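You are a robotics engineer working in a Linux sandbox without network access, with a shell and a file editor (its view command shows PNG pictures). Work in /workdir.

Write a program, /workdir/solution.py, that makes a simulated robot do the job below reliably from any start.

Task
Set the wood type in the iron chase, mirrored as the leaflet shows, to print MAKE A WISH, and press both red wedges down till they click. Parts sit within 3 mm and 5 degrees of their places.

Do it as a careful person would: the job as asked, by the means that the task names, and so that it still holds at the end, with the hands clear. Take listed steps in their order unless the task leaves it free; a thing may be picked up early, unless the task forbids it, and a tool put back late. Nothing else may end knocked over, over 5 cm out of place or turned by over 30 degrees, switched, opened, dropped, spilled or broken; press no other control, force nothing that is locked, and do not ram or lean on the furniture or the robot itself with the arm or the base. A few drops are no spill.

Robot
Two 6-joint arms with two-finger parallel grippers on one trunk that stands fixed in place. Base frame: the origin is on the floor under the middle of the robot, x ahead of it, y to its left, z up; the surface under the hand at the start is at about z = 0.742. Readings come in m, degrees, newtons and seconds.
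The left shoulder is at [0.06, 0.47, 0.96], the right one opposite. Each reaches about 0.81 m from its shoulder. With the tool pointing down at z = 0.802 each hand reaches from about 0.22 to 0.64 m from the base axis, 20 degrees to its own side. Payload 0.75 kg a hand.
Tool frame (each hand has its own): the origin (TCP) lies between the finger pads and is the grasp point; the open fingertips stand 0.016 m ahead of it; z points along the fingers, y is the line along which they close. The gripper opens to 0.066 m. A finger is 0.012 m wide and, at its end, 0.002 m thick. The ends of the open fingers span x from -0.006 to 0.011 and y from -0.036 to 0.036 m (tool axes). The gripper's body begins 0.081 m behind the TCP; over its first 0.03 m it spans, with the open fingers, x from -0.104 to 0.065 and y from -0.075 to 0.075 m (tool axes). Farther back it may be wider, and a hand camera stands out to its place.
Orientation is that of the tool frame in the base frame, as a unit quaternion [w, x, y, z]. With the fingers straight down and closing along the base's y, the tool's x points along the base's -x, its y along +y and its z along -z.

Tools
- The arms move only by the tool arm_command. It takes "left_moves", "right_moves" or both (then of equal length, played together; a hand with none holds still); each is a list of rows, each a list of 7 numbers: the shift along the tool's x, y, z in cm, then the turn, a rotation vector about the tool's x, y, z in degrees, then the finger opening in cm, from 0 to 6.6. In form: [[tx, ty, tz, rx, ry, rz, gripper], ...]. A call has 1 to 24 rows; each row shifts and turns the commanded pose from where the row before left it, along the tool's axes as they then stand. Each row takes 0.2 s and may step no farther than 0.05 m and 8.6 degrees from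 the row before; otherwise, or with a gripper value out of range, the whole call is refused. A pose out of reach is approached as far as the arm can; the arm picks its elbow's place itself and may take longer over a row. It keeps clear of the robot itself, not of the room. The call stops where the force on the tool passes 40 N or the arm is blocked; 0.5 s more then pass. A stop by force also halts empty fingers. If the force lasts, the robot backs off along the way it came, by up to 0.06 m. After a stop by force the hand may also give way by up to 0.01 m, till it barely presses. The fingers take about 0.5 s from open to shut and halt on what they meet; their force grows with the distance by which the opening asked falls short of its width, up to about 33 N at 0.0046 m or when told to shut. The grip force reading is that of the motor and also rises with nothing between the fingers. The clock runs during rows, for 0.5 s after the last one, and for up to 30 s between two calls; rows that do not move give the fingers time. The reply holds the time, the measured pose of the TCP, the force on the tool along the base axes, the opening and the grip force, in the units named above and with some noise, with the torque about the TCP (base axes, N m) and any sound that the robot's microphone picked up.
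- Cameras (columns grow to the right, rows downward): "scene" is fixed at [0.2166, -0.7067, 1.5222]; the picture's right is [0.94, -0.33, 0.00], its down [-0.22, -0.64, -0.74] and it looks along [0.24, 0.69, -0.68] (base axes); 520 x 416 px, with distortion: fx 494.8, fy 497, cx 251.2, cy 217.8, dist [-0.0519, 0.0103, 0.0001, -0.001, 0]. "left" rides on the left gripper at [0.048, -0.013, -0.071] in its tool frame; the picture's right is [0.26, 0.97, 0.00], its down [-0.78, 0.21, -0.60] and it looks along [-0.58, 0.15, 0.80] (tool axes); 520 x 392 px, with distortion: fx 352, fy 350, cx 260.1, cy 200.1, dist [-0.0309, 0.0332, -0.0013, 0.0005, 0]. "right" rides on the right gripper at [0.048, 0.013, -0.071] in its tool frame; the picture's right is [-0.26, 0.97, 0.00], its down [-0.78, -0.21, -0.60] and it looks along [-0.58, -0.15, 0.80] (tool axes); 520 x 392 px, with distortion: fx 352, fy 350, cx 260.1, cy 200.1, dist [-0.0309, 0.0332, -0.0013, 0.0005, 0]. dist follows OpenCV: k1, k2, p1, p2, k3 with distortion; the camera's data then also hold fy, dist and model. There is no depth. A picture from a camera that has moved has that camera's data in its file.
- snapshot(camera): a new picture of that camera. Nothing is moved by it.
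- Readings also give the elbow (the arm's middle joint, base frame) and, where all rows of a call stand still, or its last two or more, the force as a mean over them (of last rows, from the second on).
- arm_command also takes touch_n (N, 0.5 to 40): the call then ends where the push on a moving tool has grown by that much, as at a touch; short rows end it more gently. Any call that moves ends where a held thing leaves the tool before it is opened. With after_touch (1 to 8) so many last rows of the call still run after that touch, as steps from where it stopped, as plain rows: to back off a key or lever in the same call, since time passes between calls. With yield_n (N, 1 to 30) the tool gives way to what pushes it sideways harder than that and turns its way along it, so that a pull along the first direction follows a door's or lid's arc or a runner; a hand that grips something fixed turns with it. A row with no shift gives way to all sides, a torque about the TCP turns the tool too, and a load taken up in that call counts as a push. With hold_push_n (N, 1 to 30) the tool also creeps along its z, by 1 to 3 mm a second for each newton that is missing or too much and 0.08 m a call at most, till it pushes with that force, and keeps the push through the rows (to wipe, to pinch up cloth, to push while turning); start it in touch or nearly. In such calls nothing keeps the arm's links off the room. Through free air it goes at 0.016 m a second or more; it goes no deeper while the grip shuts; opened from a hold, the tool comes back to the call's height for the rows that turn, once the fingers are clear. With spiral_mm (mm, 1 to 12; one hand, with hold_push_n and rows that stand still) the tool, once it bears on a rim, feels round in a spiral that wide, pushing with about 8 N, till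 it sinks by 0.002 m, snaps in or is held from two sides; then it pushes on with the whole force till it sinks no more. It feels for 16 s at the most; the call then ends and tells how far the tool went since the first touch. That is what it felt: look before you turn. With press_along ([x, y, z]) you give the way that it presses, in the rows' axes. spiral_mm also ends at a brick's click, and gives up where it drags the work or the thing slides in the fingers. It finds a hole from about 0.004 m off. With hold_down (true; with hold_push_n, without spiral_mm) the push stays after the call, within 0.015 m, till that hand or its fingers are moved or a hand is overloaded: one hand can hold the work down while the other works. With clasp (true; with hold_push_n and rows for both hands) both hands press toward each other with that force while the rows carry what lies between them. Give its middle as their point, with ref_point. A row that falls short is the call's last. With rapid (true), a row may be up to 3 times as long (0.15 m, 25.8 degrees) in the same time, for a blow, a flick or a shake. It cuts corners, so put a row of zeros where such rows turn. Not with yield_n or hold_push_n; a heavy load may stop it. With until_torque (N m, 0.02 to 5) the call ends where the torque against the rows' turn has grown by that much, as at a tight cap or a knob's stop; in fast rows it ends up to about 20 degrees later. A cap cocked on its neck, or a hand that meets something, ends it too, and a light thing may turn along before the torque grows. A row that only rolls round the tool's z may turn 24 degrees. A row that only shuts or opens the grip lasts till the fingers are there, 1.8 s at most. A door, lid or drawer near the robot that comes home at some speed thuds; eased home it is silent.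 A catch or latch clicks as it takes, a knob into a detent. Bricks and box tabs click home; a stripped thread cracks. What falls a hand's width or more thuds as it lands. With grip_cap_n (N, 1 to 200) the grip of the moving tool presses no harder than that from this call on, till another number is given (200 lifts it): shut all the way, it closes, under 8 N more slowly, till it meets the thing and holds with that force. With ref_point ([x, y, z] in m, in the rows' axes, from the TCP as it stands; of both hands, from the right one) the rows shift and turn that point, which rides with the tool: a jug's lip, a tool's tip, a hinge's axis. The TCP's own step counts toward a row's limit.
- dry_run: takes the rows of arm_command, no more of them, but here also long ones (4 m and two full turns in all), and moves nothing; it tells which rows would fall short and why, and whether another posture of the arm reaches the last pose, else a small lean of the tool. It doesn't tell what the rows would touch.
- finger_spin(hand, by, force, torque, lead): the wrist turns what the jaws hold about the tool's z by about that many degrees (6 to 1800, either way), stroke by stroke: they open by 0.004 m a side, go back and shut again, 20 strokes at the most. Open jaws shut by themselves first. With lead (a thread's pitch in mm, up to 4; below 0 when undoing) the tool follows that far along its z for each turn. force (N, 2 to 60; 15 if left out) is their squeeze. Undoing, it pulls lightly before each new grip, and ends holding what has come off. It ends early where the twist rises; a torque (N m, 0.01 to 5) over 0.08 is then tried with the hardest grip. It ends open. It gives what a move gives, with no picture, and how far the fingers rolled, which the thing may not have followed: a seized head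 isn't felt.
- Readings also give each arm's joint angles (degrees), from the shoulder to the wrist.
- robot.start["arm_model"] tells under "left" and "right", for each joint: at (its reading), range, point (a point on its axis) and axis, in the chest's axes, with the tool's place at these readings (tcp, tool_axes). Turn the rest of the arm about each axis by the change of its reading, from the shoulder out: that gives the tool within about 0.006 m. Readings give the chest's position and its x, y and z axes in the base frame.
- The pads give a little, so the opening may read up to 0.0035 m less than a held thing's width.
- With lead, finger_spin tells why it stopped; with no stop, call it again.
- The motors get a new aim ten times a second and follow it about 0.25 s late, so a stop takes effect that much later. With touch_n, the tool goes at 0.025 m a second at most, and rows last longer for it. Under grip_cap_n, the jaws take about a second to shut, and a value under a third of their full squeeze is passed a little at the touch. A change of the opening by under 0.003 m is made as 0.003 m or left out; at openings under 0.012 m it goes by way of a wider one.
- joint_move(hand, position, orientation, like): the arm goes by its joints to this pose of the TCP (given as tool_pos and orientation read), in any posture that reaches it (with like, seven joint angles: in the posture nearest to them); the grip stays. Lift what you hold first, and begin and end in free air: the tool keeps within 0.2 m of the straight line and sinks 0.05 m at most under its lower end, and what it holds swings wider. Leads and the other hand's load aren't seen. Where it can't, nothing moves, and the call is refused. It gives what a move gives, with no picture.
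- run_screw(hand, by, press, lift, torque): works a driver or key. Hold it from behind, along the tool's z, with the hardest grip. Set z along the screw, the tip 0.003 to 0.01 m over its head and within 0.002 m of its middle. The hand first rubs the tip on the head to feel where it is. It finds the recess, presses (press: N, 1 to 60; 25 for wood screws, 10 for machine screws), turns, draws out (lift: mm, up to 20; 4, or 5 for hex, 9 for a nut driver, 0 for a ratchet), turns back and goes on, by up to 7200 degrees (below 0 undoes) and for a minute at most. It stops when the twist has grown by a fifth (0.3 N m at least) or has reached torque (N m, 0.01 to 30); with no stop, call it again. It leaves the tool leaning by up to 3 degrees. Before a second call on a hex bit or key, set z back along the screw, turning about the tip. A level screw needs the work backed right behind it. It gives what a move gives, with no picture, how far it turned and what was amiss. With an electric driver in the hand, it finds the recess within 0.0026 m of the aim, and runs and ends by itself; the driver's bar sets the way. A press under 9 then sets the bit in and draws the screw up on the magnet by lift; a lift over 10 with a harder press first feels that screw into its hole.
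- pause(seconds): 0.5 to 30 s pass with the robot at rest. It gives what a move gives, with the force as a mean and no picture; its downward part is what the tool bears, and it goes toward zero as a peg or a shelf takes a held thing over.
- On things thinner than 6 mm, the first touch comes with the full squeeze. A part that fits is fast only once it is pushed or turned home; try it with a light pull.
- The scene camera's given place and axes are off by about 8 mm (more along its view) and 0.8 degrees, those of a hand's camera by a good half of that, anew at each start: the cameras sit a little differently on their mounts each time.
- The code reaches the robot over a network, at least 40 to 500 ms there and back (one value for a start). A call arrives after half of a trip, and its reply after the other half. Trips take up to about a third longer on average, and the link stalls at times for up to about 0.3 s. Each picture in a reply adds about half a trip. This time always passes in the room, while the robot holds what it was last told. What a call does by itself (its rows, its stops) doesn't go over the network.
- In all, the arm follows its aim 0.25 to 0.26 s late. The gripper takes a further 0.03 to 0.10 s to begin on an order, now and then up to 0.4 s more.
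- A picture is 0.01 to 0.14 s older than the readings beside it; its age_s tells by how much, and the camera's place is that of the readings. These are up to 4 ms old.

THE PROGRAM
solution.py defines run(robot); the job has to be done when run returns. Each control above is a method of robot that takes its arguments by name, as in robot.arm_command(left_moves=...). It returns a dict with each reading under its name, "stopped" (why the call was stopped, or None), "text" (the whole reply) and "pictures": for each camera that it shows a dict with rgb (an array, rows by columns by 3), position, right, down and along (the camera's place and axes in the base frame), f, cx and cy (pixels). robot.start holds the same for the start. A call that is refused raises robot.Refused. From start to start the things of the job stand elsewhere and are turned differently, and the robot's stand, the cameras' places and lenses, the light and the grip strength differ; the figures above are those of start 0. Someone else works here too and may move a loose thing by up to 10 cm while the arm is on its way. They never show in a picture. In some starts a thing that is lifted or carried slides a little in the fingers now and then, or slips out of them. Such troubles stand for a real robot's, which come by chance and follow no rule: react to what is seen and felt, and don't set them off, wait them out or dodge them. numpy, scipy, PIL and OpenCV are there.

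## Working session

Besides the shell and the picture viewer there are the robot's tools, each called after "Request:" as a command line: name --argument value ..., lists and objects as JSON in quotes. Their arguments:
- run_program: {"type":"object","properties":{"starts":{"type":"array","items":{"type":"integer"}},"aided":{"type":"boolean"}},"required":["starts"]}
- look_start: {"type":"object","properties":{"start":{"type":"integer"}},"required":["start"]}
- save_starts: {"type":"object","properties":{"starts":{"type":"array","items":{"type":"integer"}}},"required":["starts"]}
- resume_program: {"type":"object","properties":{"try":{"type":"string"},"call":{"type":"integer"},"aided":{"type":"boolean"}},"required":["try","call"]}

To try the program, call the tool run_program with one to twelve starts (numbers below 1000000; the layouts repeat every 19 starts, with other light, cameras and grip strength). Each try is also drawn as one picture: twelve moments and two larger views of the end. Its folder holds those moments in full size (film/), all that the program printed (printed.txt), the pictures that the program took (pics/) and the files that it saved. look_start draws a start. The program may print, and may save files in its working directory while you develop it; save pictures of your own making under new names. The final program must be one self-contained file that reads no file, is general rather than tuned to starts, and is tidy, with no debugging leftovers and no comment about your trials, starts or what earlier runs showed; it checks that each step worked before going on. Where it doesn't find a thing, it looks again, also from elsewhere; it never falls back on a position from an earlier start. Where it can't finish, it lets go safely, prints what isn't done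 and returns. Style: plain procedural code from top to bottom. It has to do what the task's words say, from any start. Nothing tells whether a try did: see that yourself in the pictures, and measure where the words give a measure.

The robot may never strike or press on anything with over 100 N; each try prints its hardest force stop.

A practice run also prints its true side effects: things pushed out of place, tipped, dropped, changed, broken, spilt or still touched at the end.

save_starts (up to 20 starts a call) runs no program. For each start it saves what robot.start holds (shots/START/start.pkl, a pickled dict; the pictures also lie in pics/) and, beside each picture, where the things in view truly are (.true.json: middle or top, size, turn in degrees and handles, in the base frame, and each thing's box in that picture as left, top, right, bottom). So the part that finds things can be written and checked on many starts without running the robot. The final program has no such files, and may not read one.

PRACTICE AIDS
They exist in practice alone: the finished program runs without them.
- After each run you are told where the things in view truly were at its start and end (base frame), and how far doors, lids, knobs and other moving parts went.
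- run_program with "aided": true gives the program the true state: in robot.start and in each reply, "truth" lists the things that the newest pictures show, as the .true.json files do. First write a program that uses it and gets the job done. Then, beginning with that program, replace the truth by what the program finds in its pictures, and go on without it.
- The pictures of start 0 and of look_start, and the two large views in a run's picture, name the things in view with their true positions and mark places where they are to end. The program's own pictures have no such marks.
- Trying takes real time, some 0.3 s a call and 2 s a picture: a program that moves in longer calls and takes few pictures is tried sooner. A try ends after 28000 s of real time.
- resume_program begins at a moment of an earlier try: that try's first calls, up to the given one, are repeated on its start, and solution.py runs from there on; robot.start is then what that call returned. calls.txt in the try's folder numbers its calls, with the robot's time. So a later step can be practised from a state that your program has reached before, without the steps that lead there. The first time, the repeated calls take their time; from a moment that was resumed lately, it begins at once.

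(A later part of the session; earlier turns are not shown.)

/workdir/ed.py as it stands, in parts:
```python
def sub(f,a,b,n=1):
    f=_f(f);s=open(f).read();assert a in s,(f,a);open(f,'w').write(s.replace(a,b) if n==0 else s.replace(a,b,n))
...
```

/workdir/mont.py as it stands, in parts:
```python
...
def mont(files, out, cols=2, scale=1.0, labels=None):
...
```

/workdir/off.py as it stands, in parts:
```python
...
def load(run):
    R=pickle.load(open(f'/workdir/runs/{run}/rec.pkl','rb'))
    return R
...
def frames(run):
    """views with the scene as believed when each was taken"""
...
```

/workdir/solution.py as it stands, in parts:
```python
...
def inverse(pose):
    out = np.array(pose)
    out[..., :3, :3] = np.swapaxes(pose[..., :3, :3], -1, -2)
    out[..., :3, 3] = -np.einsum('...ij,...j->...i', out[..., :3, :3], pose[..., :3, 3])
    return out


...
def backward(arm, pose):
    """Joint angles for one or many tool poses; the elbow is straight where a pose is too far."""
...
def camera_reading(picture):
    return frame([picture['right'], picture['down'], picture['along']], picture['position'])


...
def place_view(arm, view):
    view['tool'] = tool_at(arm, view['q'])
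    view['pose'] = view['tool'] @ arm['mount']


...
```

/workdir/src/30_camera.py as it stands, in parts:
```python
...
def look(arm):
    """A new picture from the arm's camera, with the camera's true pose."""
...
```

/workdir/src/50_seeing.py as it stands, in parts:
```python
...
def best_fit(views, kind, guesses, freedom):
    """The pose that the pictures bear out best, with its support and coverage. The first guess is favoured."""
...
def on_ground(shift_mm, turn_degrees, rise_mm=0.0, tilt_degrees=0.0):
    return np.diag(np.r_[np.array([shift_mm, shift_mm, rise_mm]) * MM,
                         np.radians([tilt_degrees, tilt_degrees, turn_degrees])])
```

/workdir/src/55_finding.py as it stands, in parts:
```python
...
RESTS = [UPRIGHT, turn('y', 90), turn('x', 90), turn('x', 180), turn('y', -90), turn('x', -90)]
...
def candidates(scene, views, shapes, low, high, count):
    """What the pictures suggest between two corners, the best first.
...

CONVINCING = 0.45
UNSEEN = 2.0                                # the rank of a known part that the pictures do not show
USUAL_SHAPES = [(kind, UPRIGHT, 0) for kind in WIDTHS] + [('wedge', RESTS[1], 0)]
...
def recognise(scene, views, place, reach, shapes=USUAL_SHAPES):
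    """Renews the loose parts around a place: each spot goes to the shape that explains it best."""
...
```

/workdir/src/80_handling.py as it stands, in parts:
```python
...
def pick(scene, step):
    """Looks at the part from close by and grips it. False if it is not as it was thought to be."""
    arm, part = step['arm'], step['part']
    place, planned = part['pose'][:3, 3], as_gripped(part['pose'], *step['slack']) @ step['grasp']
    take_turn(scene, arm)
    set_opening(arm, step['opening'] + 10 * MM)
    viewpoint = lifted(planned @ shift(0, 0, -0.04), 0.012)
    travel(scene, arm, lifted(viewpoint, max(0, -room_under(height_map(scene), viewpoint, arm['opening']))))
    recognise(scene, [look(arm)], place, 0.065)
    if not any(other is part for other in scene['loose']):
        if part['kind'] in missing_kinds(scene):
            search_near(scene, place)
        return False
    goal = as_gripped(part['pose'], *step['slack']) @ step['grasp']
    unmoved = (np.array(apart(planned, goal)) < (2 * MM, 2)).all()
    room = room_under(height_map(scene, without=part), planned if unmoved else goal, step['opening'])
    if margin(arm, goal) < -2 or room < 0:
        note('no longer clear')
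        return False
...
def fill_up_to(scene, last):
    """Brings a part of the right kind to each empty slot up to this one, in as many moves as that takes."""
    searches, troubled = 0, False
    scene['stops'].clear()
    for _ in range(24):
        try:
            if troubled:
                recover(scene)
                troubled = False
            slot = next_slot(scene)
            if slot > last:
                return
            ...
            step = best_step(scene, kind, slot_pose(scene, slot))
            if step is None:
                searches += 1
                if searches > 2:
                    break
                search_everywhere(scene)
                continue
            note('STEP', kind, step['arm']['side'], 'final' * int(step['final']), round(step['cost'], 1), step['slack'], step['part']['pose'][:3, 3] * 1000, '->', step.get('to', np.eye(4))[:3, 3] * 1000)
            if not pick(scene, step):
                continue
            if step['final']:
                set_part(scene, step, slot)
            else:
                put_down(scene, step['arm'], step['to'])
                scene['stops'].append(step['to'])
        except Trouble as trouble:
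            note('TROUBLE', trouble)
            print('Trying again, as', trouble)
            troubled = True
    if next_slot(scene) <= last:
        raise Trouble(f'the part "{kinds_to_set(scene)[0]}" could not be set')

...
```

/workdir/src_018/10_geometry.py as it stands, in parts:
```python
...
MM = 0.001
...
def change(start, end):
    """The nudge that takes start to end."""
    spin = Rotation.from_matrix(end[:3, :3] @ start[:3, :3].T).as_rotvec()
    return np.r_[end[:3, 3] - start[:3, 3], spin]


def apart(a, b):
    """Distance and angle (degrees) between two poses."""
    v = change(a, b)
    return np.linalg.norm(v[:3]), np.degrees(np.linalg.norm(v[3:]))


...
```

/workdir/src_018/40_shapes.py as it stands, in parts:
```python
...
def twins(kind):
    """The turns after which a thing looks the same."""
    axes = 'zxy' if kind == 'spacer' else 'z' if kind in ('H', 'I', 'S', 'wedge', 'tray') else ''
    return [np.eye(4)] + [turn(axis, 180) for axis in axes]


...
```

View /workdir/v/a.png

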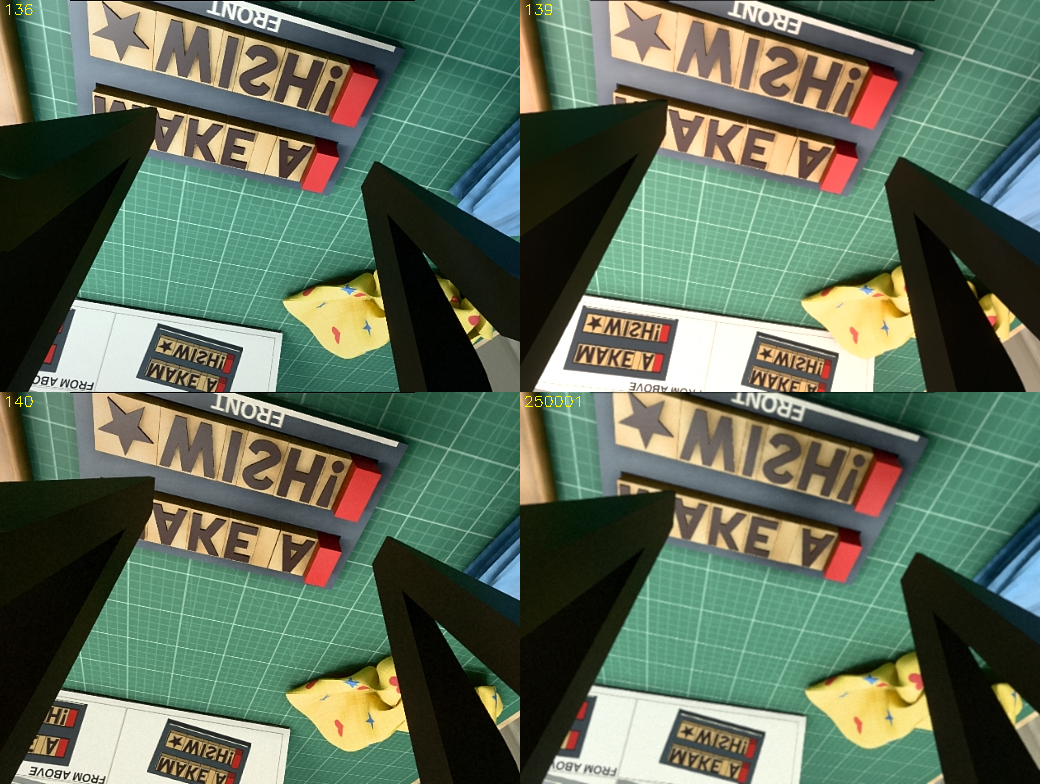

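Request:
run_program --starts '[138]' --aided true

```text
start 138: the program ran to its end; ended at 1132 s after 611 calls; force stops 0; side effects: none; picture: runs/024_start138/film.png
truly, at the start (base frame, m): letter m block middle [0.569, -0.146, 0.764], turned -85.0 degrees; letter a block middle [0.504, 0.009, 0.764], turned 91.0 degrees; letter k block middle [0.488, -0.105, 0.764], turned -127.0 degrees; letter e block middle [0.36, -0.246, 0.754], turned -83.0 degrees; blank spacer block middle [0.359, -0.084, 0.753], turned -20.0 degrees; letter a block middle [0.569, -0.208, 0.764], turned -85.0 degrees; star block middle [0.498, -0.312, 0.754], turned -14.0 degrees; letter w block middle [0.374, -0.146, 0.754], turned 131.0 degrees; letter i block middle [0.43, -0.053, 0.764], turned 72.0 degrees; letter s block middle [0.569, -0.022, 0.764], turned -91.0 degrees; letter h block middle [0.374, 0.015, 0.754], turned 27.0 degrees; exclamation mark block middle [0.569, -0.084, 0.764], turned 92.0 degrees; red wedge middle [0.451, -0.162, 0.76], turned 85.0 degrees; red wedge middle [0.515, -0.19, 0.76], turned -58.0 degrees; iron chase middle [0.524, 0.185, 0.75], turned -90.0 degrees; type tray middle [0.504, -0.115, 0.75], turned -90.0 degrees
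truly, at the end (base frame, m): letter m block middle [0.553, 0.119, 0.758], turned -90.0 degrees; letter a block middle [0.553, 0.237, 0.758], turned -90.0 degrees; letter k block middle [0.553, 0.175, 0.758], turned -90.0 degrees; letter e block middle [0.553, 0.199, 0.758], turned -90.0 degrees; blank spacer block middle [0.553, 0.217, 0.757], turned -90.0 degrees; letter a block middle [0.553, 0.149, 0.758], turned -90.0 degrees; star block middle [0.496, 0.12, 0.758], turned -90.0 degrees; letter w block middle [0.496, 0.157, 0.758], turned -90.0 degrees; letter i block middle [0.496, 0.181, 0.758], turned 90.0 degrees; letter s block middle [0.496, 0.199, 0.758], turned -90.0 degrees; letter h block middle [0.496, 0.224, 0.758], turned -90.0 degrees; exclamation mark block middle [0.496, 0.243, 0.758], turned -90.0 degrees; red wedge middle [0.553, 0.259, 0.761], turned -90.0 degrees; folded blue t-shirt middle [0.469, 0.47, 0.773], turned -89.0 degrees; purple album page middle [0.574, -0.455, 0.756], turned -90.0 degrees; iron chase middle [0.524, 0.185, 0.75], turned -90.0 degrees
```

```bash
cd /workdir && cp final_021.py solution.py; cat runs/023_start138/pics/$(ls runs/023_start138/pics | grep json | tail -1); grep -n "taper\|again wedge\|STEP wedge" runs/024_start138/log.txt | cut -c1-140; cat > t38.py <<'EOF'
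from t13 import *
import json
def final_views(d,arms):
    fs=sorted([f for f in glob.glob(d+'/pics/*.png') if not os.path.basename(f).startswith('000')],key=lambda f:int(os.path.basename(f).split('_')[0]))
    ns=[int(l.split()[0]) for l in open(d+'/calls.txt') if 'snapshot' in l];out={}
    for n,f in zip(ns,fs):
        j=json.load(open(f[:-4]+'.json'));side='left' if 'left' in f else 'right';a=arms[side]
        v=dict(j,side=side,n=n,file=f,width=0.066)
        v['q']=backward(a,camera_reading(j)@inverse(a['given mount']));place_view(a,v);out[n]=v
    return out
if __name__=='__main__':
    A=frames('024_start138');sc=[v for v in A if len(v['scene']['set'])==12][0]['scene']
    V=final_views('runs/023_start138',sc['arms'])
    ns=[434,437,441,443,447,452,455,458,463,466,469,474]
    mont([cv2.imread(V[n]['file']) for n in ns],'v/a.png',3,labels=ns)
EOF
python3 t38.py
```

```text
{"position": [0.4627, -0.2102, 0.8997], "right": [0.9558, -0.2395, -0.1709], "down": [-0.2526, -0.9657, -0.0596], "along": [-0.1507, 0.1001, -0.9834], "f": 352.0, "cx": 260.1, "cy": 200.1, "fy": 350.0, "dist": [-0.0309, 0.0332, -0.0013, 0.0005, 0], "model": "radial", "age_s": 0.051}8:[57]     again wedge 0.76 0.84 [-0.3 -0.1  0.2]
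34:[95]     again wedge 0.54 1.72 [0. 0. 0.]
70:[151]     again wedge 0.6 0.54 [-0.3 -0.2 -0.3]
299:[469] taper [0.64, 0.54]
300:[475] taper [0.67, 0.57]
301:[475] STEP wedge right  6.3 (0.0, 0) [ 436.9 -176.6  759.9] -> [340.9  89.5 757. ]
302:[479]     again wedge 0.57 1.51 [ 0.5 -0.1 -0.5]
303:[479]     again wedge 0.29 0.21 [-0.  -0.1 -0.4]
304:[487] taper [0.6, 0.52]
305:[487] STEP wedge right  6.3 (0.0, 0) [ 437.1 -176.7  759.7] -> [340.9  89.5 757. ]
306:[490]     again wedge 0.33 0.24 [-0.2 -0.1 -0.3]
307:[490]     again wedge 0.58 1.51 [ 0.1 -0.  -0.1]
314:[508] taper [0.58, 0.31]
315:[508] STEP wedge left final 0.9 (0.0, 0) [342.6  88.9 757. ] -> [0. 0. 0.]
316:[512]     again wedge 0.78 1.74 [-0.1 -0.2  0.7]
336:[534] STEP wedge right  7.1 (0.0, 0) [ 500.7 -205.4  759.8] -> [340.7  29.6 757. ]
337:[538]     again wedge 0.52 1.46 [-0.1 -0.1  0.4]
338:[543] taper [0.62, 0.49]
339:[543] STEP wedge right  7.0 (0.0, 0) [ 500.7 -205.3  759.8] -> [340.7  29.6 757. ]
340:[546]     again wedge 0.52 1.49 [0. 0. 0.]
341:[551] taper [0.62, 0.49]
342:[551] STEP wedge right  7.0 (0.0, 0) [ 500.6 -205.3  759.6] -> [340.7  29.6 757. ]
343:[554]     again wedge 0.5 1.41 [-0.1  0.3  0.3]
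350:[574] taper [0.7, 0.34]
351:[574] STEP wedge left final 0.8 (0.0, 0) [341.4  30.1 757. ] -> [0. 0. 0.]
352:[577]     again wedge 0.43 1.74 [-0.   0.2 -0.6]
```

View /workdir/v/a.png

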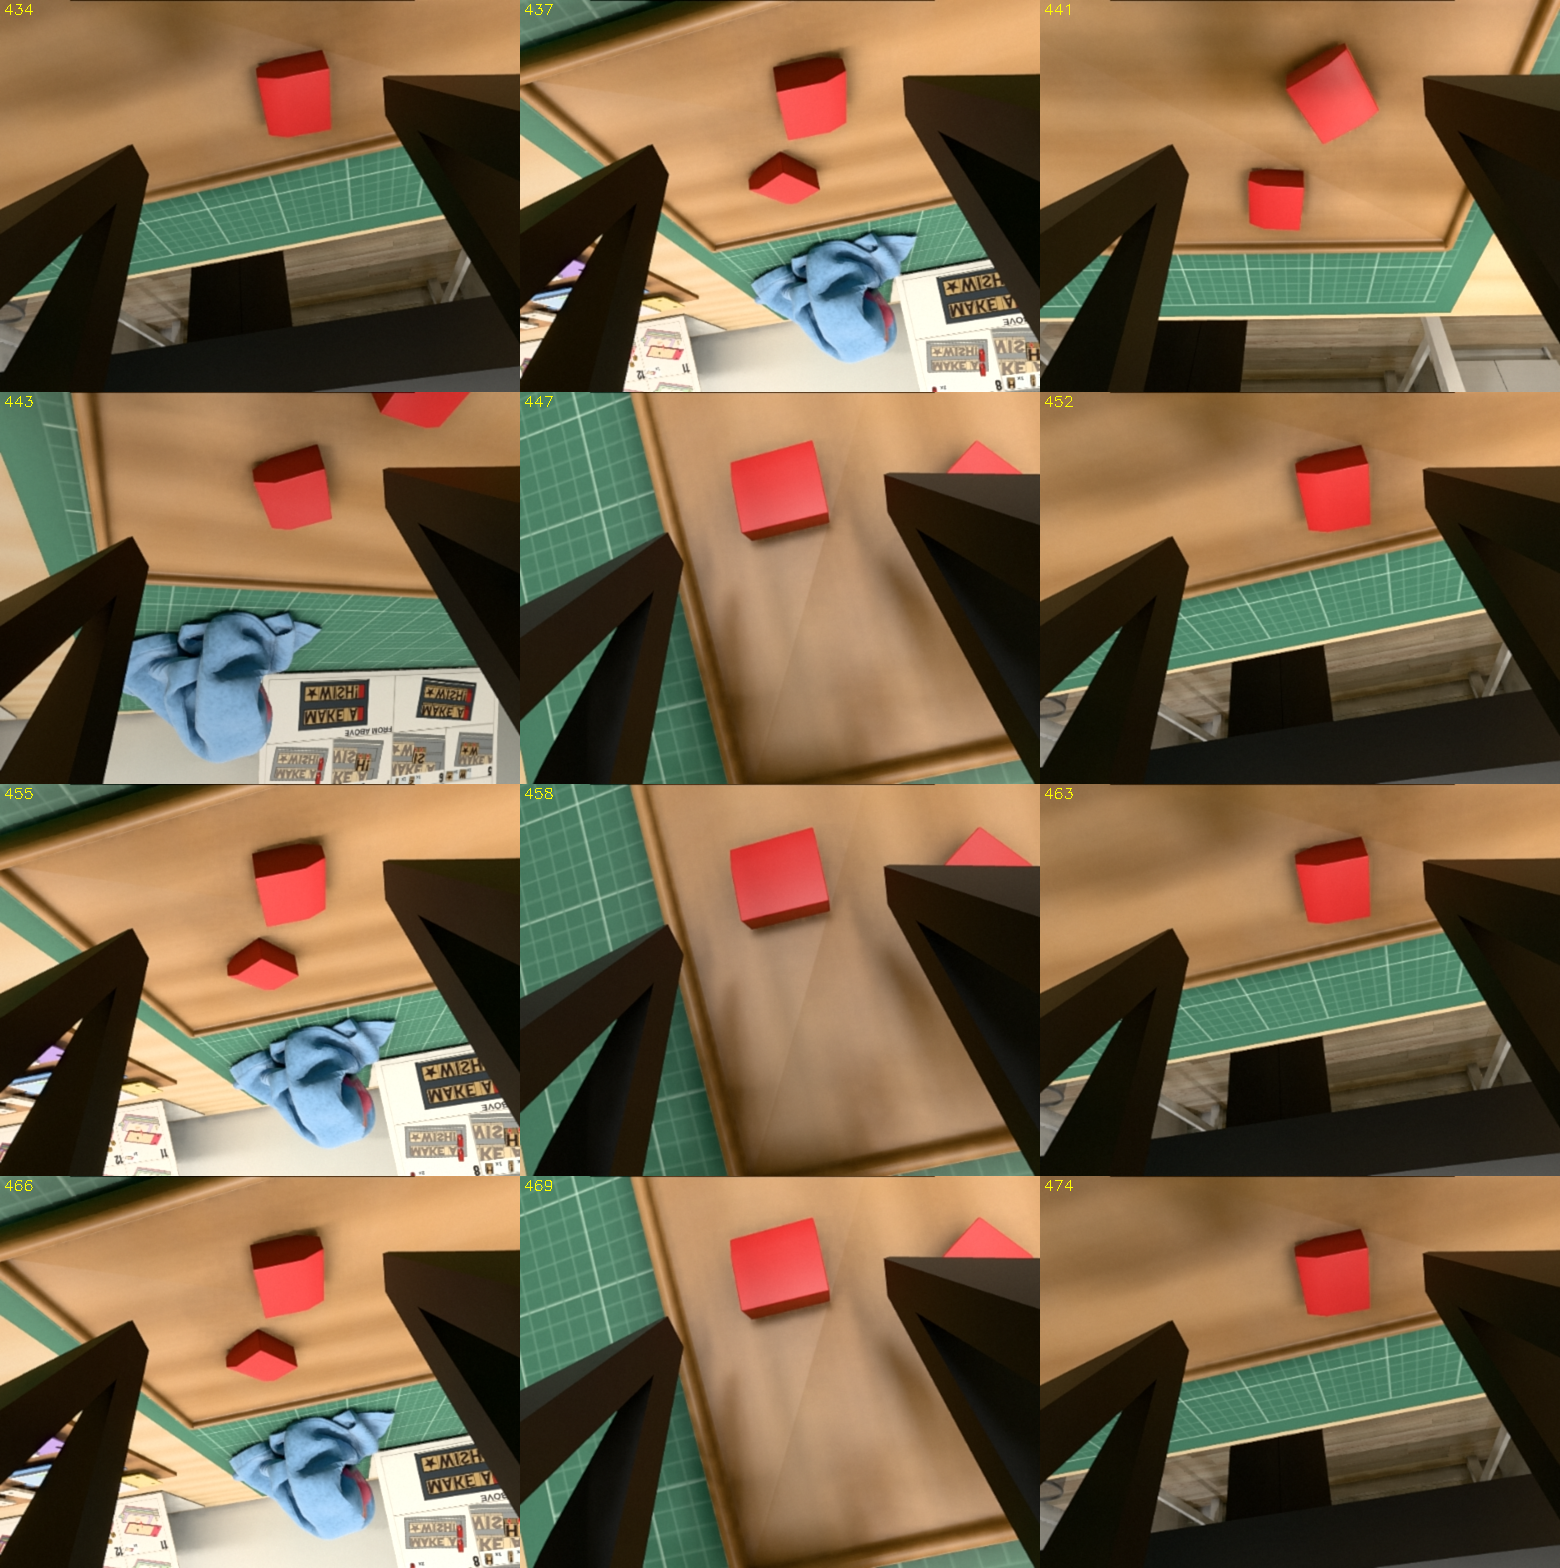

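```bash
cd /workdir && cat > t39.py <<'EOF'
from t38 import *
A=frames('024_start138');sc=[v for v in A if v['n']==479][0]['scene']
V=final_views('runs/023_start138',sc['arms'])
w=min([p for p in sc['loose']],key=lambda p:p['pose'][0,3]);print(w['pose'][:3,3]*1000,w['pose'][:3,2].round(2))
for n in (447,458,469):
    v=ld(V[n]);pose,s,c=best_fit([v],'wedge',[w['pose']],on_ground(2,4));print(n,'known',round(s,2),(change(w['pose'],pose)*np.repeat([1000,57.3],3)).round(1))
    for x in candidates(sc,[v],[('wedge',RESTS[1],0)],w['pose'][:2,3]-0.065,w['pose'][:2,3]+0.065,2)[:3]:
        print('   ',round(x['support'],2),((x['pose'][:3,3]-w['pose'][:3,3])*1000).round(1),x['pose'][:3,2].round(2))
for v in A:
    if v['n'] in(538,546,554):
        sc=v['scene'];w=sc['loose'][0];ld(v);pose,s,c=best_fit([v],'wedge',[w['pose']],on_ground(2,4));print(v['n'],'known',round(s,2),w['pose'][:3,2].round(2))
        for x in candidates(sc,[v],[('wedge',RESTS[1],0)],w['pose'][:2,3]-0.065,w['pose'][:2,3]+0.065,2)[:3]:
            print('   ',round(x['support'],2),((x['pose'][:3,3]-w['pose'][:3,3])*1000).round(1),x['pose'][:3,2].round(2))
EOF
python3 t39.py; echo; for r in runs/01[5-79]_* runs/02[024]_*; do awk -v r=$r '/STEP/{k=$3" "$4" "$5; if (k==last && !acted) print r, $1, k; last=k; acted=0} /at grasp|TROUBLE|missing/{acted=1}' $r/log.txt; done
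```

```text
[ 436.92 -176.61  759.93] [-0.07 -1.    0.  ]
447 known 0.53 [-1.2 -0.8  0.   0.  -0.  -0.5]
    0.61 [-1.4 -0.8 -1.7] [-0.07 -1.    0.  ]
    0.34 [-1.4 -3.5  0. ] [0.08 1.   0.  ]
    0.19 [-0.3 -5.3  0.8] [ 1.   -0.08  0.  ]
458 known 0.54 [-1.1 -0.5  0.  -0.  -0.  -0.5]
    0.33 [-1.3 -3.4  0.2] [0.08 1.   0.  ]
    0.27 [-1.5 -4.5 -0.3] [-0.07 -1.    0.  ]
    0.19 [-0.2 -5.   0.8] [ 1.   -0.08  0.  ]
469 known 0.53 [-1.3 -0.7  0.   0.   0.  -0.5]
    0.33 [-1.5 -3.5  0.1] [0.08 1.   0.  ]
    0.32 [-1.5 -1.8 -0.6] [-0.08 -1.    0.  ]
    0.19 [-0.4 -5.2  0.8] [ 1.   -0.08  0.  ]
538 known 0.52 [-0.53  0.85  0.  ]
    0.68 [ 0.9 -2.  -1.2] [-0.53  0.85  0.  ]
    0.38 [-3.9  5.7 -0.7] [ 0.55 -0.84  0.  ]
    0.35 [-16.9  27.6   0.4] [0.83 0.56 0.  ]
546 known 0.52 [-0.53  0.85  0.  ]
    0.7 [ 1.1 -2.  -1.4] [-0.53  0.85  0.  ]
    0.37 [-3.8  5.7 -0.9] [ 0.55 -0.84  0.  ]
    0.34 [-17.1  28.    0.4] [0.83 0.56 0.  ]
554 known 0.5 [-0.53  0.85  0.  ]
    0.4 [-0.5  0.7 -0.7] [-0.54  0.84  0.  ]
    0.39 [-4.1  6.3 -0.7] [ 0.54 -0.84  0.  ]
    0.36 [-17.   28.1   0.5] [0.83 0.56 0.  ]

runs/015_start12 [73] M left final
runs/015_start7 [180] spacer right 3.6
runs/016_start101 [249] star right 3.3
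runs/016_start102 [183] spacer right 3.6
runs/016_start106 [60] M right 4.1
runs/016_start111 [91] A left final
runs/016_start111 [313] S left final
runs/017_start109 [433] W left final
runs/020_start3 [377] H left final
runs/024_start138 [487] wedge right 6.3
runs/024_start138 [551] wedge right 7.0
```

```bash
cd /workdir && cat > e11.py <<'EOF'
from ed import *
sub(55,"""CONVINCING = 0.45
""",'''def alike(one, other):
    """Whether two finds are the same part, lying the same way."""
    differences = np.array([apart(one['pose'] @ twin, other['pose']) for twin in twins(one['kind'])])
    return one['kind'] == other['kind'] and (differences < (4 * MM, 6)).all(1).any()


CONVINCING = 0.45
''')
sub(80,"""    recognise(scene, [look(arm)], place, 0.065)
""","""    recognise(scene, [look(arm)], place, 0.065)
    scene['loose'] = [part if alike(part, other) else other for other in scene['loose']]
""")
sub(80,"""    searches, troubled = 0, False
""","""    searches, misses, troubled = 0, 0, False
""")
sub(80,"""            if not pick(scene, step):
                continue
            if step['final']:
""","""            if not pick(scene, step):
                misses += 1
                if misses > 1:
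                    step['arm']['avoid'].append(step['part']['pose'] @ step['grasp'])
            elif step['final']:
""")
EOF
python3 e11.py; sed -n '/^def fill_up_to/,/^def press/p' src/80_handling.py; for f in $(grep -l "does not get to its place" runs/01[3-79]*/log.txt runs/02*/log.txt); do echo == $f; grep -B7 "does not get to its place" $f | cut -c1-130; done
```

```text
def fill_up_to(scene, last):
    """Brings a part of the right kind to each empty slot up to this one, in as many moves as that takes."""
    searches, misses, troubled = 0, 0, False
    scene['stops'].clear()
    for _ in range(24):
        try:
            if troubled:
                recover(scene)
                troubled = False
            slot = next_slot(scene)
            if slot > last:
                return
            if found_in_slot(scene, slot):
                continue
            kind = SLOTS[slot][0]
            for part in scene['loose']:
                if kind == part['kind'] == 'wedge' and not part.get('checked'):
                    check_taper(scene, part)
            step = best_step(scene, kind, slot_pose(scene, slot))
            if step is None:
                searches += 1
                if searches > 2:
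                    break
                search_everywhere(scene)
                continue
            note('STEP', kind, step['arm']['side'], 'final' * int(step['final']), round(step['cost'], 1), step['slack'], step['part']['pose'][:3, 3] * 1000, '->', step.get('to', np.eye(4))[:3, 3] * 1000)
            if not pick(scene, step):
                misses += 1
                if misses > 1:
                    step['arm']['avoid'].append(step['part']['pose'] @ step['grasp'])
            elif step['final']:
                set_part(scene, step, slot)
            else:
                put_down(scene, step['arm'], step['to'])
                scene['stops'].append(step['to'])
        except Trouble as trouble:
            note('TROUBLE', trouble)
            print('Trying again, as', trouble)
            troubled = True
    if next_slot(scene) <= last:
        raise Trouble(f'the part "{kinds_to_set(scene)[0]}" could not be set')


def press(scene, slot, force):
== runs/016_start109/log.txt
[340]   in slot I 0.84 [-1.7  0.3  0.9  0.   1.5  0.5]
[340] STEP S left final 1.7 (0.0, 0) [505.3  13.1 762.6] -> [0. 0. 0.]
[343]     again S 0.74 1.0 [-0.6  0.  -0.1]
[343]     again ! 0.0 0.0 [0. 0. 0.]
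[344]     settle [ 4.3 -0.3  4.4] [-0.5 -0.5  0.6]
[345]     settle [-1.   2.1 -2.9] [0.2 0.5 0.3]
[346]     settle [1.2 0.1 2.1] [-0.2  0.1  0.2]
[347] TROUBLE the left hand does not get to its place
== runs/019_start116/log.txt
[142] STEP E left final 1.5 (0.0, 0) [455.  -29.  762.7] -> [0. 0. 0.]
[146]     again spacer 0.0 0.13 [0. 0. 0.]
[146]     again ! 0.0 0.0 [0. 0. 0.]
[146]     again E 0.78 1.0 [-0.1 -0.   0.3]
[147]     settle [ 0.6 -3.8  4.7] [-0.7 -0.3 -0.3]
[148]     settle [-0.9  1.7 -0.2] [ 0.4  0.1 -0.1]
[149]     settle [-0.2 -1.4  1.9] [-0.3  0.1 -0.3]
[150] TROUBLE the left hand does not get to its place
== runs/020_start105/log.txt
[512]     settle [-0.1 -0.3  0.8] [-0.3 -0.1 -0.2]
[513]   width 32.0 33.00000000000001
[516]   load 0.73 0 [-0.1  0.2  0.9  0.1 -0.  -0.1]
[516]     chase 0.56 0.16 [ 0.1  0.3 -0.1]
[517]     settle [-1.9  0.1 -6.3] [ 0.1  0.6 -0.1]
[518]     settle [-2.3  0.6 -6.1] [ 0.1  0.8 -0.2]
[519]     settle [-2.2  0.9 -6.1] [ 0.2  0.9 -0.1]
[520] TROUBLE the left hand does not get to its place
== runs/020_start118/log.txt
[528]     settle [ 0.4 -0.1  0.3] [ 0.1 -0.1 -0.1]
[529]   width 31.9 33.0
[533]   load 0.43 0 [-0.  -0.5  1.1  0.  -0.   0.4]
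[533]     chase 0.48 0.33 [-0.8 -0.5  0.2]
[534]     settle [ 0.9 -0.6 -5.9] [ 0.2  0.2 -0.1]
[535]     settle [-0.1 -0.  -5.7] [-0.1  0.2  0. ]
[536]     settle [-1.  -0.  -5.7] [-0.   0.5 -0. ]
[537] TROUBLE the left hand does not get to its place
```

```bash
cd /workdir && ls && ls runs | tail -40 && cat e11.py && wc -l src/*.py solution.py
```

```text
__pycache__
again.py
astray.py
base.py
both.py
build.sh
dev.py
e1.py
e10.py
e11.py
e2.py
e3.py
e4.py
e5.py
e6.py
e7.py
e8.py
e9.py
ed.py
ends.py
exp1.py
exp2.py
exp3.py
exp4.py
fault.py
final.py
final_018.py
final_021.py
fr.py
grid.py
k1.py
k2.py
k3.py
k4.py
k5.py
layouts.py
lib.py
lint.py
mont.py
off.py
pic.py
pics
resume.py
runs
shots
solution.py
src
src_010
src_012
src_015
src_016
src_018
start0
stat.sh
stat2.sh
t.py
t1.py
t10.py
t11.py
t12.py
t13.py
t14.py
t15.py
t16.py
t17.py
t18.py
t19.py
t2.py
t20.py
t21.py
t22.py
t23.py
t24.py
t25.py
t26.py
t27.py
t28.py
t29.py
t3.py
t30.py
t31.py
t32.py
t33.py
t34.py
t35.py
t36.py
t37.py
t38.py
t39.py
t4.py
t5.py
t6.py
t7.py
t8.py
t9.py
tour.py
tplan.py
v
018_start116
018_start117
018_start118
018_start119
018_start120
018_start121
018_start122
018_start123
019_start116
019_start118
020_start105
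020_start116
020_start118
020_start3
021_start124
021_start125
021_start126
021_start127
021_start128
021_start129
021_start130
021_start131
021_start132
021_start133
021_start134
021_start135
022_start124
023_start136
023_start137
023_start138
023_start139
023_start140
023_start141
023_start142
023_start250001
023_start5003
023_start612345
023_start77777
023_start999998
024_start138
from ed import *
sub(55,"""CONVINCING = 0.45
""",'''def alike(one, other):
    """Whether two finds are the same part, lying the same way."""
    differences = np.array([apart(one['pose'] @ twin, other['pose']) for twin in twins(one['kind'])])
    return one['kind'] == other['kind'] and (differences < (4 * MM, 6)).all(1).any()


CONVINCING = 0.45
''')
sub(80,"""    recognise(scene, [look(arm)], place, 0.065)
""","""    recognise(scene, [look(arm)], place, 0.065)
    scene['loose'] = [part if alike(part, other) else other for other in scene['loose']]
""")
sub(80,"""    searches, troubled = 0, False
""","""    searches, misses, troubled = 0, 0, False
""")
sub(80,"""            if not pick(scene, step):
                continue
            if step['final']:
""","""            if not pick(scene, step):
                misses += 1
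                if misses > 1:
                    step['arm']['avoid'].append(step['part']['pose'] @ step['grasp'])
            elif step['final']:
""")
    91 src/10_geometry.py
   245 src/20_arms.py
   150 src/30_camera.py
   162 src/40_shapes.py
   177 src/50_seeing.py
   129 src/55_finding.py
   218 src/60_planning.py
   221 src/70_looking.py
   312 src/80_handling.py
    37 src/90_main.py
  1717 solution.py
  3459 total
```

```bash
cd /workdir && cat src/80_handling.py src/90_main.py
```

```text
# ---------------------------------------------------------------- picking up and putting down

def holding(arm):
    load = arm['load']
    return load is not None and -4.5 * MM < arm['width'] - gripped_width(load['kind'], inverse(load['pose'])) < 3 * MM


def rise(arm, height):
    """Goes straight up, as far as that is within reach."""
    while height > 0.02 and margin(arm, lifted(tool(arm), height)) < -4:
        height -= 0.005
    move(arm, lifted(tool(arm), height), pace=0.012)


def grip(arm, kind, pose, grasp):
    """Shuts the fingers on a part at this pose; they centre it and turn it as the grasp has it."""
    set_opening(arm, 0)
    held = inverse(grasp)
    held[[0, 2], 3] = (inverse(tool(arm)) @ pose)[[0, 2], 3]
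    arm['load'] = {'kind': kind, 'pose': held}
    note('  width', arm['width'] * 1000, gripped_width(kind, grasp) * 1000)
    if not holding(arm):
        raise Trouble('the fingers did not close on the part')


def pick(scene, step):
    """Looks at the part from close by and grips it. False if it is not as it was thought to be."""
    arm, part = step['arm'], step['part']
    place, planned = part['pose'][:3, 3], as_gripped(part['pose'], *step['slack']) @ step['grasp']
    take_turn(scene, arm)
    set_opening(arm, step['opening'] + 10 * MM)
    viewpoint = lifted(planned @ shift(0, 0, -0.04), 0.012)
    travel(scene, arm, lifted(viewpoint, max(0, -room_under(height_map(scene), viewpoint, arm['opening']))))
    recognise(scene, [look(arm)], place, 0.065)
    scene['loose'] = [part if alike(part, other) else other for other in scene['loose']]
    if not any(other is part for other in scene['loose']):
        if part['kind'] in missing_kinds(scene):
            search_near(scene, place)
        return False
    goal = as_gripped(part['pose'], *step['slack']) @ step['grasp']
    unmoved = (np.array(apart(planned, goal)) < (2 * MM, 2)).all()
    room = room_under(height_map(scene, without=part), planned if unmoved else goal, step['opening'])
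    if margin(arm, goal) < -2 or room < 0:
        note('no longer clear')
        return False
    tips = apply(goal, TIP[None])[0, 2]
    hover = lifted(goal, corners(part['kind'], part['pose'])[:, 2].max() + 9 * MM - tips)
    arm['opening'] = step['opening']
    move(arm, lifted(hover, max(0, tool(arm)[2, 3] - hover[2, 3] - 0.01)), hover, pace=0.015)
    settle(arm, hover, np.array([1.5, 1.5, 3]) * MM)
    move(arm, goal, pace=0.007, learn=0)
    note('  at grasp', change(goal, tool(arm))[:3] * 1000)
    if tool(arm)[2, 3] - goal[2, 3] > 5.5 * MM:
        raise Trouble('the fingers met something on their way down')
    settle(arm, goal, np.array([3, 3, 2.5]) * MM, tries=1)
    scene['loose'] = [other for other in scene['loose'] if other is not part]
    grip(arm, part['kind'], part['pose'], step['grasp'])
    return True


def check_load(arm):
    """Sees how far the part has slid in the fingers. Returns what the picture shows around it."""
    if not holding(arm):
        raise Trouble('the part has left the fingers')
    view, kind = look(arm), arm['load']['kind']
    freedom = np.r_[np.array([0.5 if kind in WIDTHS else 0.15, 0.5, 1]) * MM,
                    np.radians([0.5, 0.5 * (kind in GLYPHS), 1])]
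    for sideways, least in (([0], 0.4), ([-4, 4, -8, 8], 0.6)):
        guesses = [view['tool'] @ shift(x * MM, 0, z * MM) @ arm['load']['pose']
                   for x in sideways for z in (0, 3, 6, 9, -3, -7)]
        pose, score, _ = best_fit([view], kind, guesses, np.kron(np.eye(2), view['tool'][:3, :3]) * freedom)
        note('  load' if score > least else '  load unclear', round(score, 2), 0, change(arm['load']['pose'], inverse(view['tool']) @ pose) * np.repeat([1000, 57.3], 3))
        if score > least:
            arm['load']['pose'] = inverse(view['tool']) @ pose
            keep('held', (kind, pose))
            break
    return past(view, kind, view['tool'] @ arm['load']['pose'])


def tool_for(arm, place):
    """The tool's pose that brings its load to a place."""
    goal = place @ inverse(arm['load']['pose'])
    if margin(arm, goal) < -4:
        raise Trouble('the place is out of reach with the part held like this')
    return goal


def release(arm, play):
    """Opens a little and rises. Returns the part, at the pose where it was let go."""
    part = {'kind': arm['load']['kind'], 'pose': tool(arm) @ arm['load']['pose']}
    arm['load'] = None
    set_opening(arm, arm['width'] + play)
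    rise(arm, 0.035)
    return part


def put_down(scene, arm, place):
    travel(scene, arm, tool_for(arm, lifted(place, 0.014)))
    check_load(arm)
    goal = tool_for(arm, place)
    lowest = room_under(height_map(scene), goal, arm['width'] + 10 * MM)
    move(arm, lifted(goal, 0.008), lifted(goal, np.clip(1.5 * MM - lowest, -2.5 * MM, 5 * MM)), pace=0.005, learn=0)
    note('  put', change(goal, tool(arm))[:3] * 1000, lowest * 1000)
    if tool(arm)[2, 3] - goal[2, 3] > 8 * MM:
        raise Trouble('something lies where the part was to be put down')
    part = release(arm, 11 * MM)
    part['pose'] = shift(*part['pose'][:2, 3] - place[:2, 3], 0) @ place
    scene['loose'].append(part)


def lay_aside(scene, arm):
    """Puts the load on a free spot nearby, but not here, lying as it best can."""
    heights, kind = height_map(scene), arm['load']['kind']
    for higher in (0, 5 * MM, 10 * MM):
        places = lifted(resting_places(scene, heights, kind, RESTS, tool(arm)[:2, 3]), higher)
        costs = grasp_costs(arm, heights, kind, places, inverse(arm['load']['pose'])[None], (10 * MM,))[0][:, 0]
        away = distances(places, tool(arm))
        costs += away + (places[:, 2, 2] < 0.9) + 3 * (away < 0.12)
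        if costs.min(initial=NEVER) < NEVER:
            return put_down(scene, arm, places[np.argmin(costs)])
    raise Trouble('there is no free spot for the part')


def free_hand(scene, arm):
    """Lays a load aside, or lets go of whatever the fingers touch, and rises."""
    if holding(arm):
        lay_aside(scene, arm)
    else:
        arm['load'] = None
        set_opening(arm, max(arm['width'] + 6 * MM, arm['opening']))
        rise(arm, 0.04)


def recover(scene):
    """After a trouble: frees the hands and looks what has become of things."""
    for arm in scene['arms'].values():
        place = tool(arm)[:3, 3]
        if arm['load'] or place[2] < MAT + 0.07:
            scene['loose'] = [part for part in scene['loose'] if np.linalg.norm(part['pose'][:3, 3] - place) > 0.04]
            free_hand(scene, arm)
            search_near(scene, np.r_[place[:2], MAT + 0.015])


# ---------------------------------------------------------------- setting the type

def insert(scene, arm, slot):
    """Lowers the load into the channel a little short of its slot, slides it home and lets go."""
    kind, rim, veer = arm['load']['kind'], MAT + SIZES['chase'][2], 0.0
    gap = scene['gaps'][row_of(slot)]
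    short = 0.4 * MM + gap / 2 if kind == 'wedge' else 4 * MM + gap
    travel(scene, arm, tool_for(arm, slot_pose(scene, slot) @ shift(-short, 0, 0.036)))
    for aside in np.array([0, 0, -1, 1, -2, 2, 0]) * MM:
        if not follow_chase(scene, [check_load(arm)]):
            raise Trouble('the chase is not where it was')
        along, across = scene['chase'][:3, :2].T
        entry = tool_for(arm, slot_pose(scene, slot) @ shift(-short, aside - veer, 0))
        tips = apply(entry, np.r_[finger_points(arm['width'], -1, [0]), finger_points(arm['width'], 1, [0])])
        drop = max(MM if kind == 'wedge' else 2.5 * MM, rim + 1.5 * MM - tips[:, 2].min())
        if drop > 8 * MM:
            raise Trouble('the part sits too deep between the fingers')
        hover, low = lifted(entry, CHANNEL[2] + 3.5 * MM), lifted(entry, drop)
        move(arm, hover, pace=0.008)
        settle(arm, hover, np.array([0.8, 2, 2.5]) * MM)
        move(arm, low, pace=0.004, learn=0)
        miss = change(low, tool(arm))[:3]
        note('  down', miss * 1000, 'spare', round(drop * 1000, 1), arm['push'], 'aside', round((aside - veer) * 1000, 1))
        if miss[2] < 3 * MM:
            break
        veer = np.clip(across @ miss, -2 * MM, 2 * MM)
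        short += 0.5 * MM * (kind != 'wedge')
        move(arm, lifted(hover, 0.012), pace=0.008, learn=0)
    else:
        raise Trouble('the part does not go into the channel')
    if kind != 'wedge':
        slide = along * (short + 3 * MM) + across * (across @ miss) + UP * max(0, miss[2])
        move(arm, shift(*slide) @ low, pace=0.003, learn=0)
        note('  slid', change(low, tool(arm))[:3] * 1000)
    release(arm, 9 * MM)


def grip_in_slot(scene, arm, slot, grasp, offset):
    """Takes up a part that sits badly in its slot; the closing fingers straighten it."""
    kind, pose = SLOTS[slot][0], slot_pose(scene, slot) @ shift(offset[0], 0, offset[2])
    goal = lifted(pose @ grasp, 2 * MM)
    set_opening(arm, gripped_width(kind, grasp) + 22 * MM)
    move(arm, lifted(goal, 0.025), goal, pace=0.007, learn=0)
    grip(arm, kind, pose, grasp)


def accept(scene, slot, offset, gap):
    """Counts a part as set if it stands low enough and leaves no more than this gap, which the next one closes."""
    kind = SLOTS[slot][0]
    if -gap < offset[0] < 4 * MM and abs(offset[1]) < 3 * MM and offset[2] < (7 if kind == 'wedge' else 3.5) * MM:
        scene['gaps'][row_of(slot)] = max(0, -offset[0])
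        scene['set'][slot] = {'kind': kind, 'pose': slot_pose(scene, slot)}
        scene['loose'] = [part for part in scene['loose'] if not overlap(part, scene['set'][slot])]
    return slot in scene['set']


def set_part(scene, step, slot):
    """Sets the held part in its slot, and again if it is not then seen to sit there."""
    arm, offset = step['arm'], None
    arm['load']['pose'] = arm['load']['pose'] @ step['twin']
    for attempt, gap in enumerate(np.array([2.5, 3.5, 5]) * MM):
        if attempt:
            grip_in_slot(scene, arm, slot, inverse(step['twin']) @ step['grasp'], MM * UP if offset is None else offset)
        insert(scene, arm, slot)
        views = [look(arm)]
        follow_chase(scene, views)
        offset = seen_in_slot(scene, views, slot, CONVINCING)
        if offset is not None and accept(scene, slot, offset, gap):
            return
    raise Trouble('the part does not sit in its slot')


def found_in_slot(scene, slot):
    """Whether a part that counts as loose already stands in the slot."""
    kind = SLOTS[slot][0]
    places = [inverse(slot_pose(scene, slot)) @ part['pose'] @ twin
              for part in scene['loose'] if part['kind'] == kind for twin in twins(kind)]
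    return any(apart(np.eye(4), place)[1] < 5 and accept(scene, slot, place[:3, 3], 4 * MM) for place in places)


def fill_up_to(scene, last):
    """Brings a part of the right kind to each empty slot up to this one, in as many moves as that takes."""
    searches, misses, troubled = 0, 0, False
    scene['stops'].clear()
    for _ in range(24):
        try:
            if troubled:
                recover(scene)
                troubled = False
            slot = next_slot(scene)
            if slot > last:
                return
            if found_in_slot(scene, slot):
                continue
            kind = SLOTS[slot][0]
            for part in scene['loose']:
                if kind == part['kind'] == 'wedge' and not part.get('checked'):
                    check_taper(scene, part)
            step = best_step(scene, kind, slot_pose(scene, slot))
            if step is None:
                searches += 1
                if searches > 2:
                    break
                search_everywhere(scene)
                continue
            note('STEP', kind, step['arm']['side'], 'final' * int(step['final']), round(step['cost'], 1), step['slack'], step['part']['pose'][:3, 3] * 1000, '->', step.get('to', np.eye(4))[:3, 3] * 1000)
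            if not pick(scene, step):
                misses += 1
                if misses > 1:
                    step['arm']['avoid'].append(step['part']['pose'] @ step['grasp'])
            elif step['final']:
                set_part(scene, step, slot)
            else:
                put_down(scene, step['arm'], step['to'])
                scene['stops'].append(step['to'])
        except Trouble as trouble:
            note('TROUBLE', trouble)
            print('Trying again, as', trouble)
            troubled = True
    if next_slot(scene) <= last:
        raise Trouble(f'the part "{kinds_to_set(scene)[0]}" could not be set')


def press(scene, slot, force):
    """Presses on the top of a part in its slot with the closed fingertips."""
    arm, kind = scene['arms']['left'], SLOTS[slot][0]
    top = slot_pose(scene, slot)[:3, 3] + UP * (SIZES[kind][2] / 2 + RELIEF * (kind in GLYPHS) + MM)
    poses = np.array([hand_pose(top, heading(scene['chase']) + yaw, pitch) @ shift(*-TIP)
                      for pitch in (0, 5, -5, 10, -10, 20, -20) for yaw in (0, 180)])
    goal = min(poses[np.flatnonzero(margin(arm, poses) > 3)[:2]], default=poses[0],
               key=lambda pose: apart(pose, tool(arm))[1])
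    take_turn(scene, arm)
    arm['opening'] = 4 * MM
    travel(scene, arm, lifted(goal, 9 * MM))
    settle(arm, lifted(goal, 9 * MM), np.array([2, 1.2, 3]) * MM)
    move(arm, goal, pace=0.004, learn=0)
    bear_down(arm, force)
    rise(arm, 0.035)


def lock(scene):
    """Presses the wedges that are set, the last one first, until all of them have clicked."""
    arm, wedges = scene['arms']['left'], [slot for slot in WEDGE_SLOTS if slot in scene['set']]
    for attempt, slot in enumerate(wedges[::-1] * 4):
        if clicks(arm) >= len(wedges):
            break
        try:
            if attempt:
                look_at_chase(scene)
            press(scene, slot, 32)
        except Trouble as trouble:
            note('TROUBLE', trouble)
            print('While pressing a wedge:', trouble)
            rise(arm, 0.035)
    return clicks(arm) >= len(wedges)


def inspect(scene):
    """Looks over all that is set and presses down what stands high. Returns the slots that are not right."""
    for attempt in range(3):
        views = look_at_chase(scene)
        offsets = {slot: seen_in_slot(scene, views, slot, 0.2) for slot in sorted(scene['set'])}
        high = [slot for slot, offset in offsets.items() if offset is not None and offset[2] > 2.8 * MM]
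        if not high or attempt == 2:
            return [slot for slot, offset in offsets.items() if offset is None or np.abs(offset).max() > 3 * MM]
        for slot in high:
            press(scene, slot, 14)


def withdraw(scene):
    """Lays down what is still held and takes the hands clear."""
    for arm in scene['arms'].values():
        for _ in range(3):
            try:
                if arm['load'] or tool(arm)[2, 3] < MAT + 0.05:
                    free_hand(scene, arm)
                park(scene, arm)
                break
            except Trouble as trouble:
                print('While withdrawing:', trouble)


def run(robot):
    sounds = []
    scene = {'arms': {side: make_arm(robot, side, sounds) for side in ('left', 'right')},
             'loose': [], 'set': {}, 'stops': [], 'gaps': dict.fromkeys(ROWS, 0.0)}
    keep('scene', scene)
    try:
        get_bearings(scene)
        note([(p['kind'], round(p['support'], 2)) for p in scene['loose']])
        for slot in TYPE_SLOTS:
            fill_up_to(scene, slot)
        if inspect(scene):
            search_near(scene, scene['chase'][:3, 3])
        for slot in WEDGE_SLOTS:
            fill_up_to(scene, slot)
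            lock(scene)
        for slot in inspect(scene):
            print(f'Not sure: the part "{SLOTS[slot][0]}" is not seen to sit in its place')
        if not lock(scene):
            print('Not done: a wedge has not clicked')
    except Trouble as trouble:
        print(f'Not done: {trouble}; still to be set:', ', '.join(kinds_to_set(scene)) or 'nothing')
    withdraw(scene)
```

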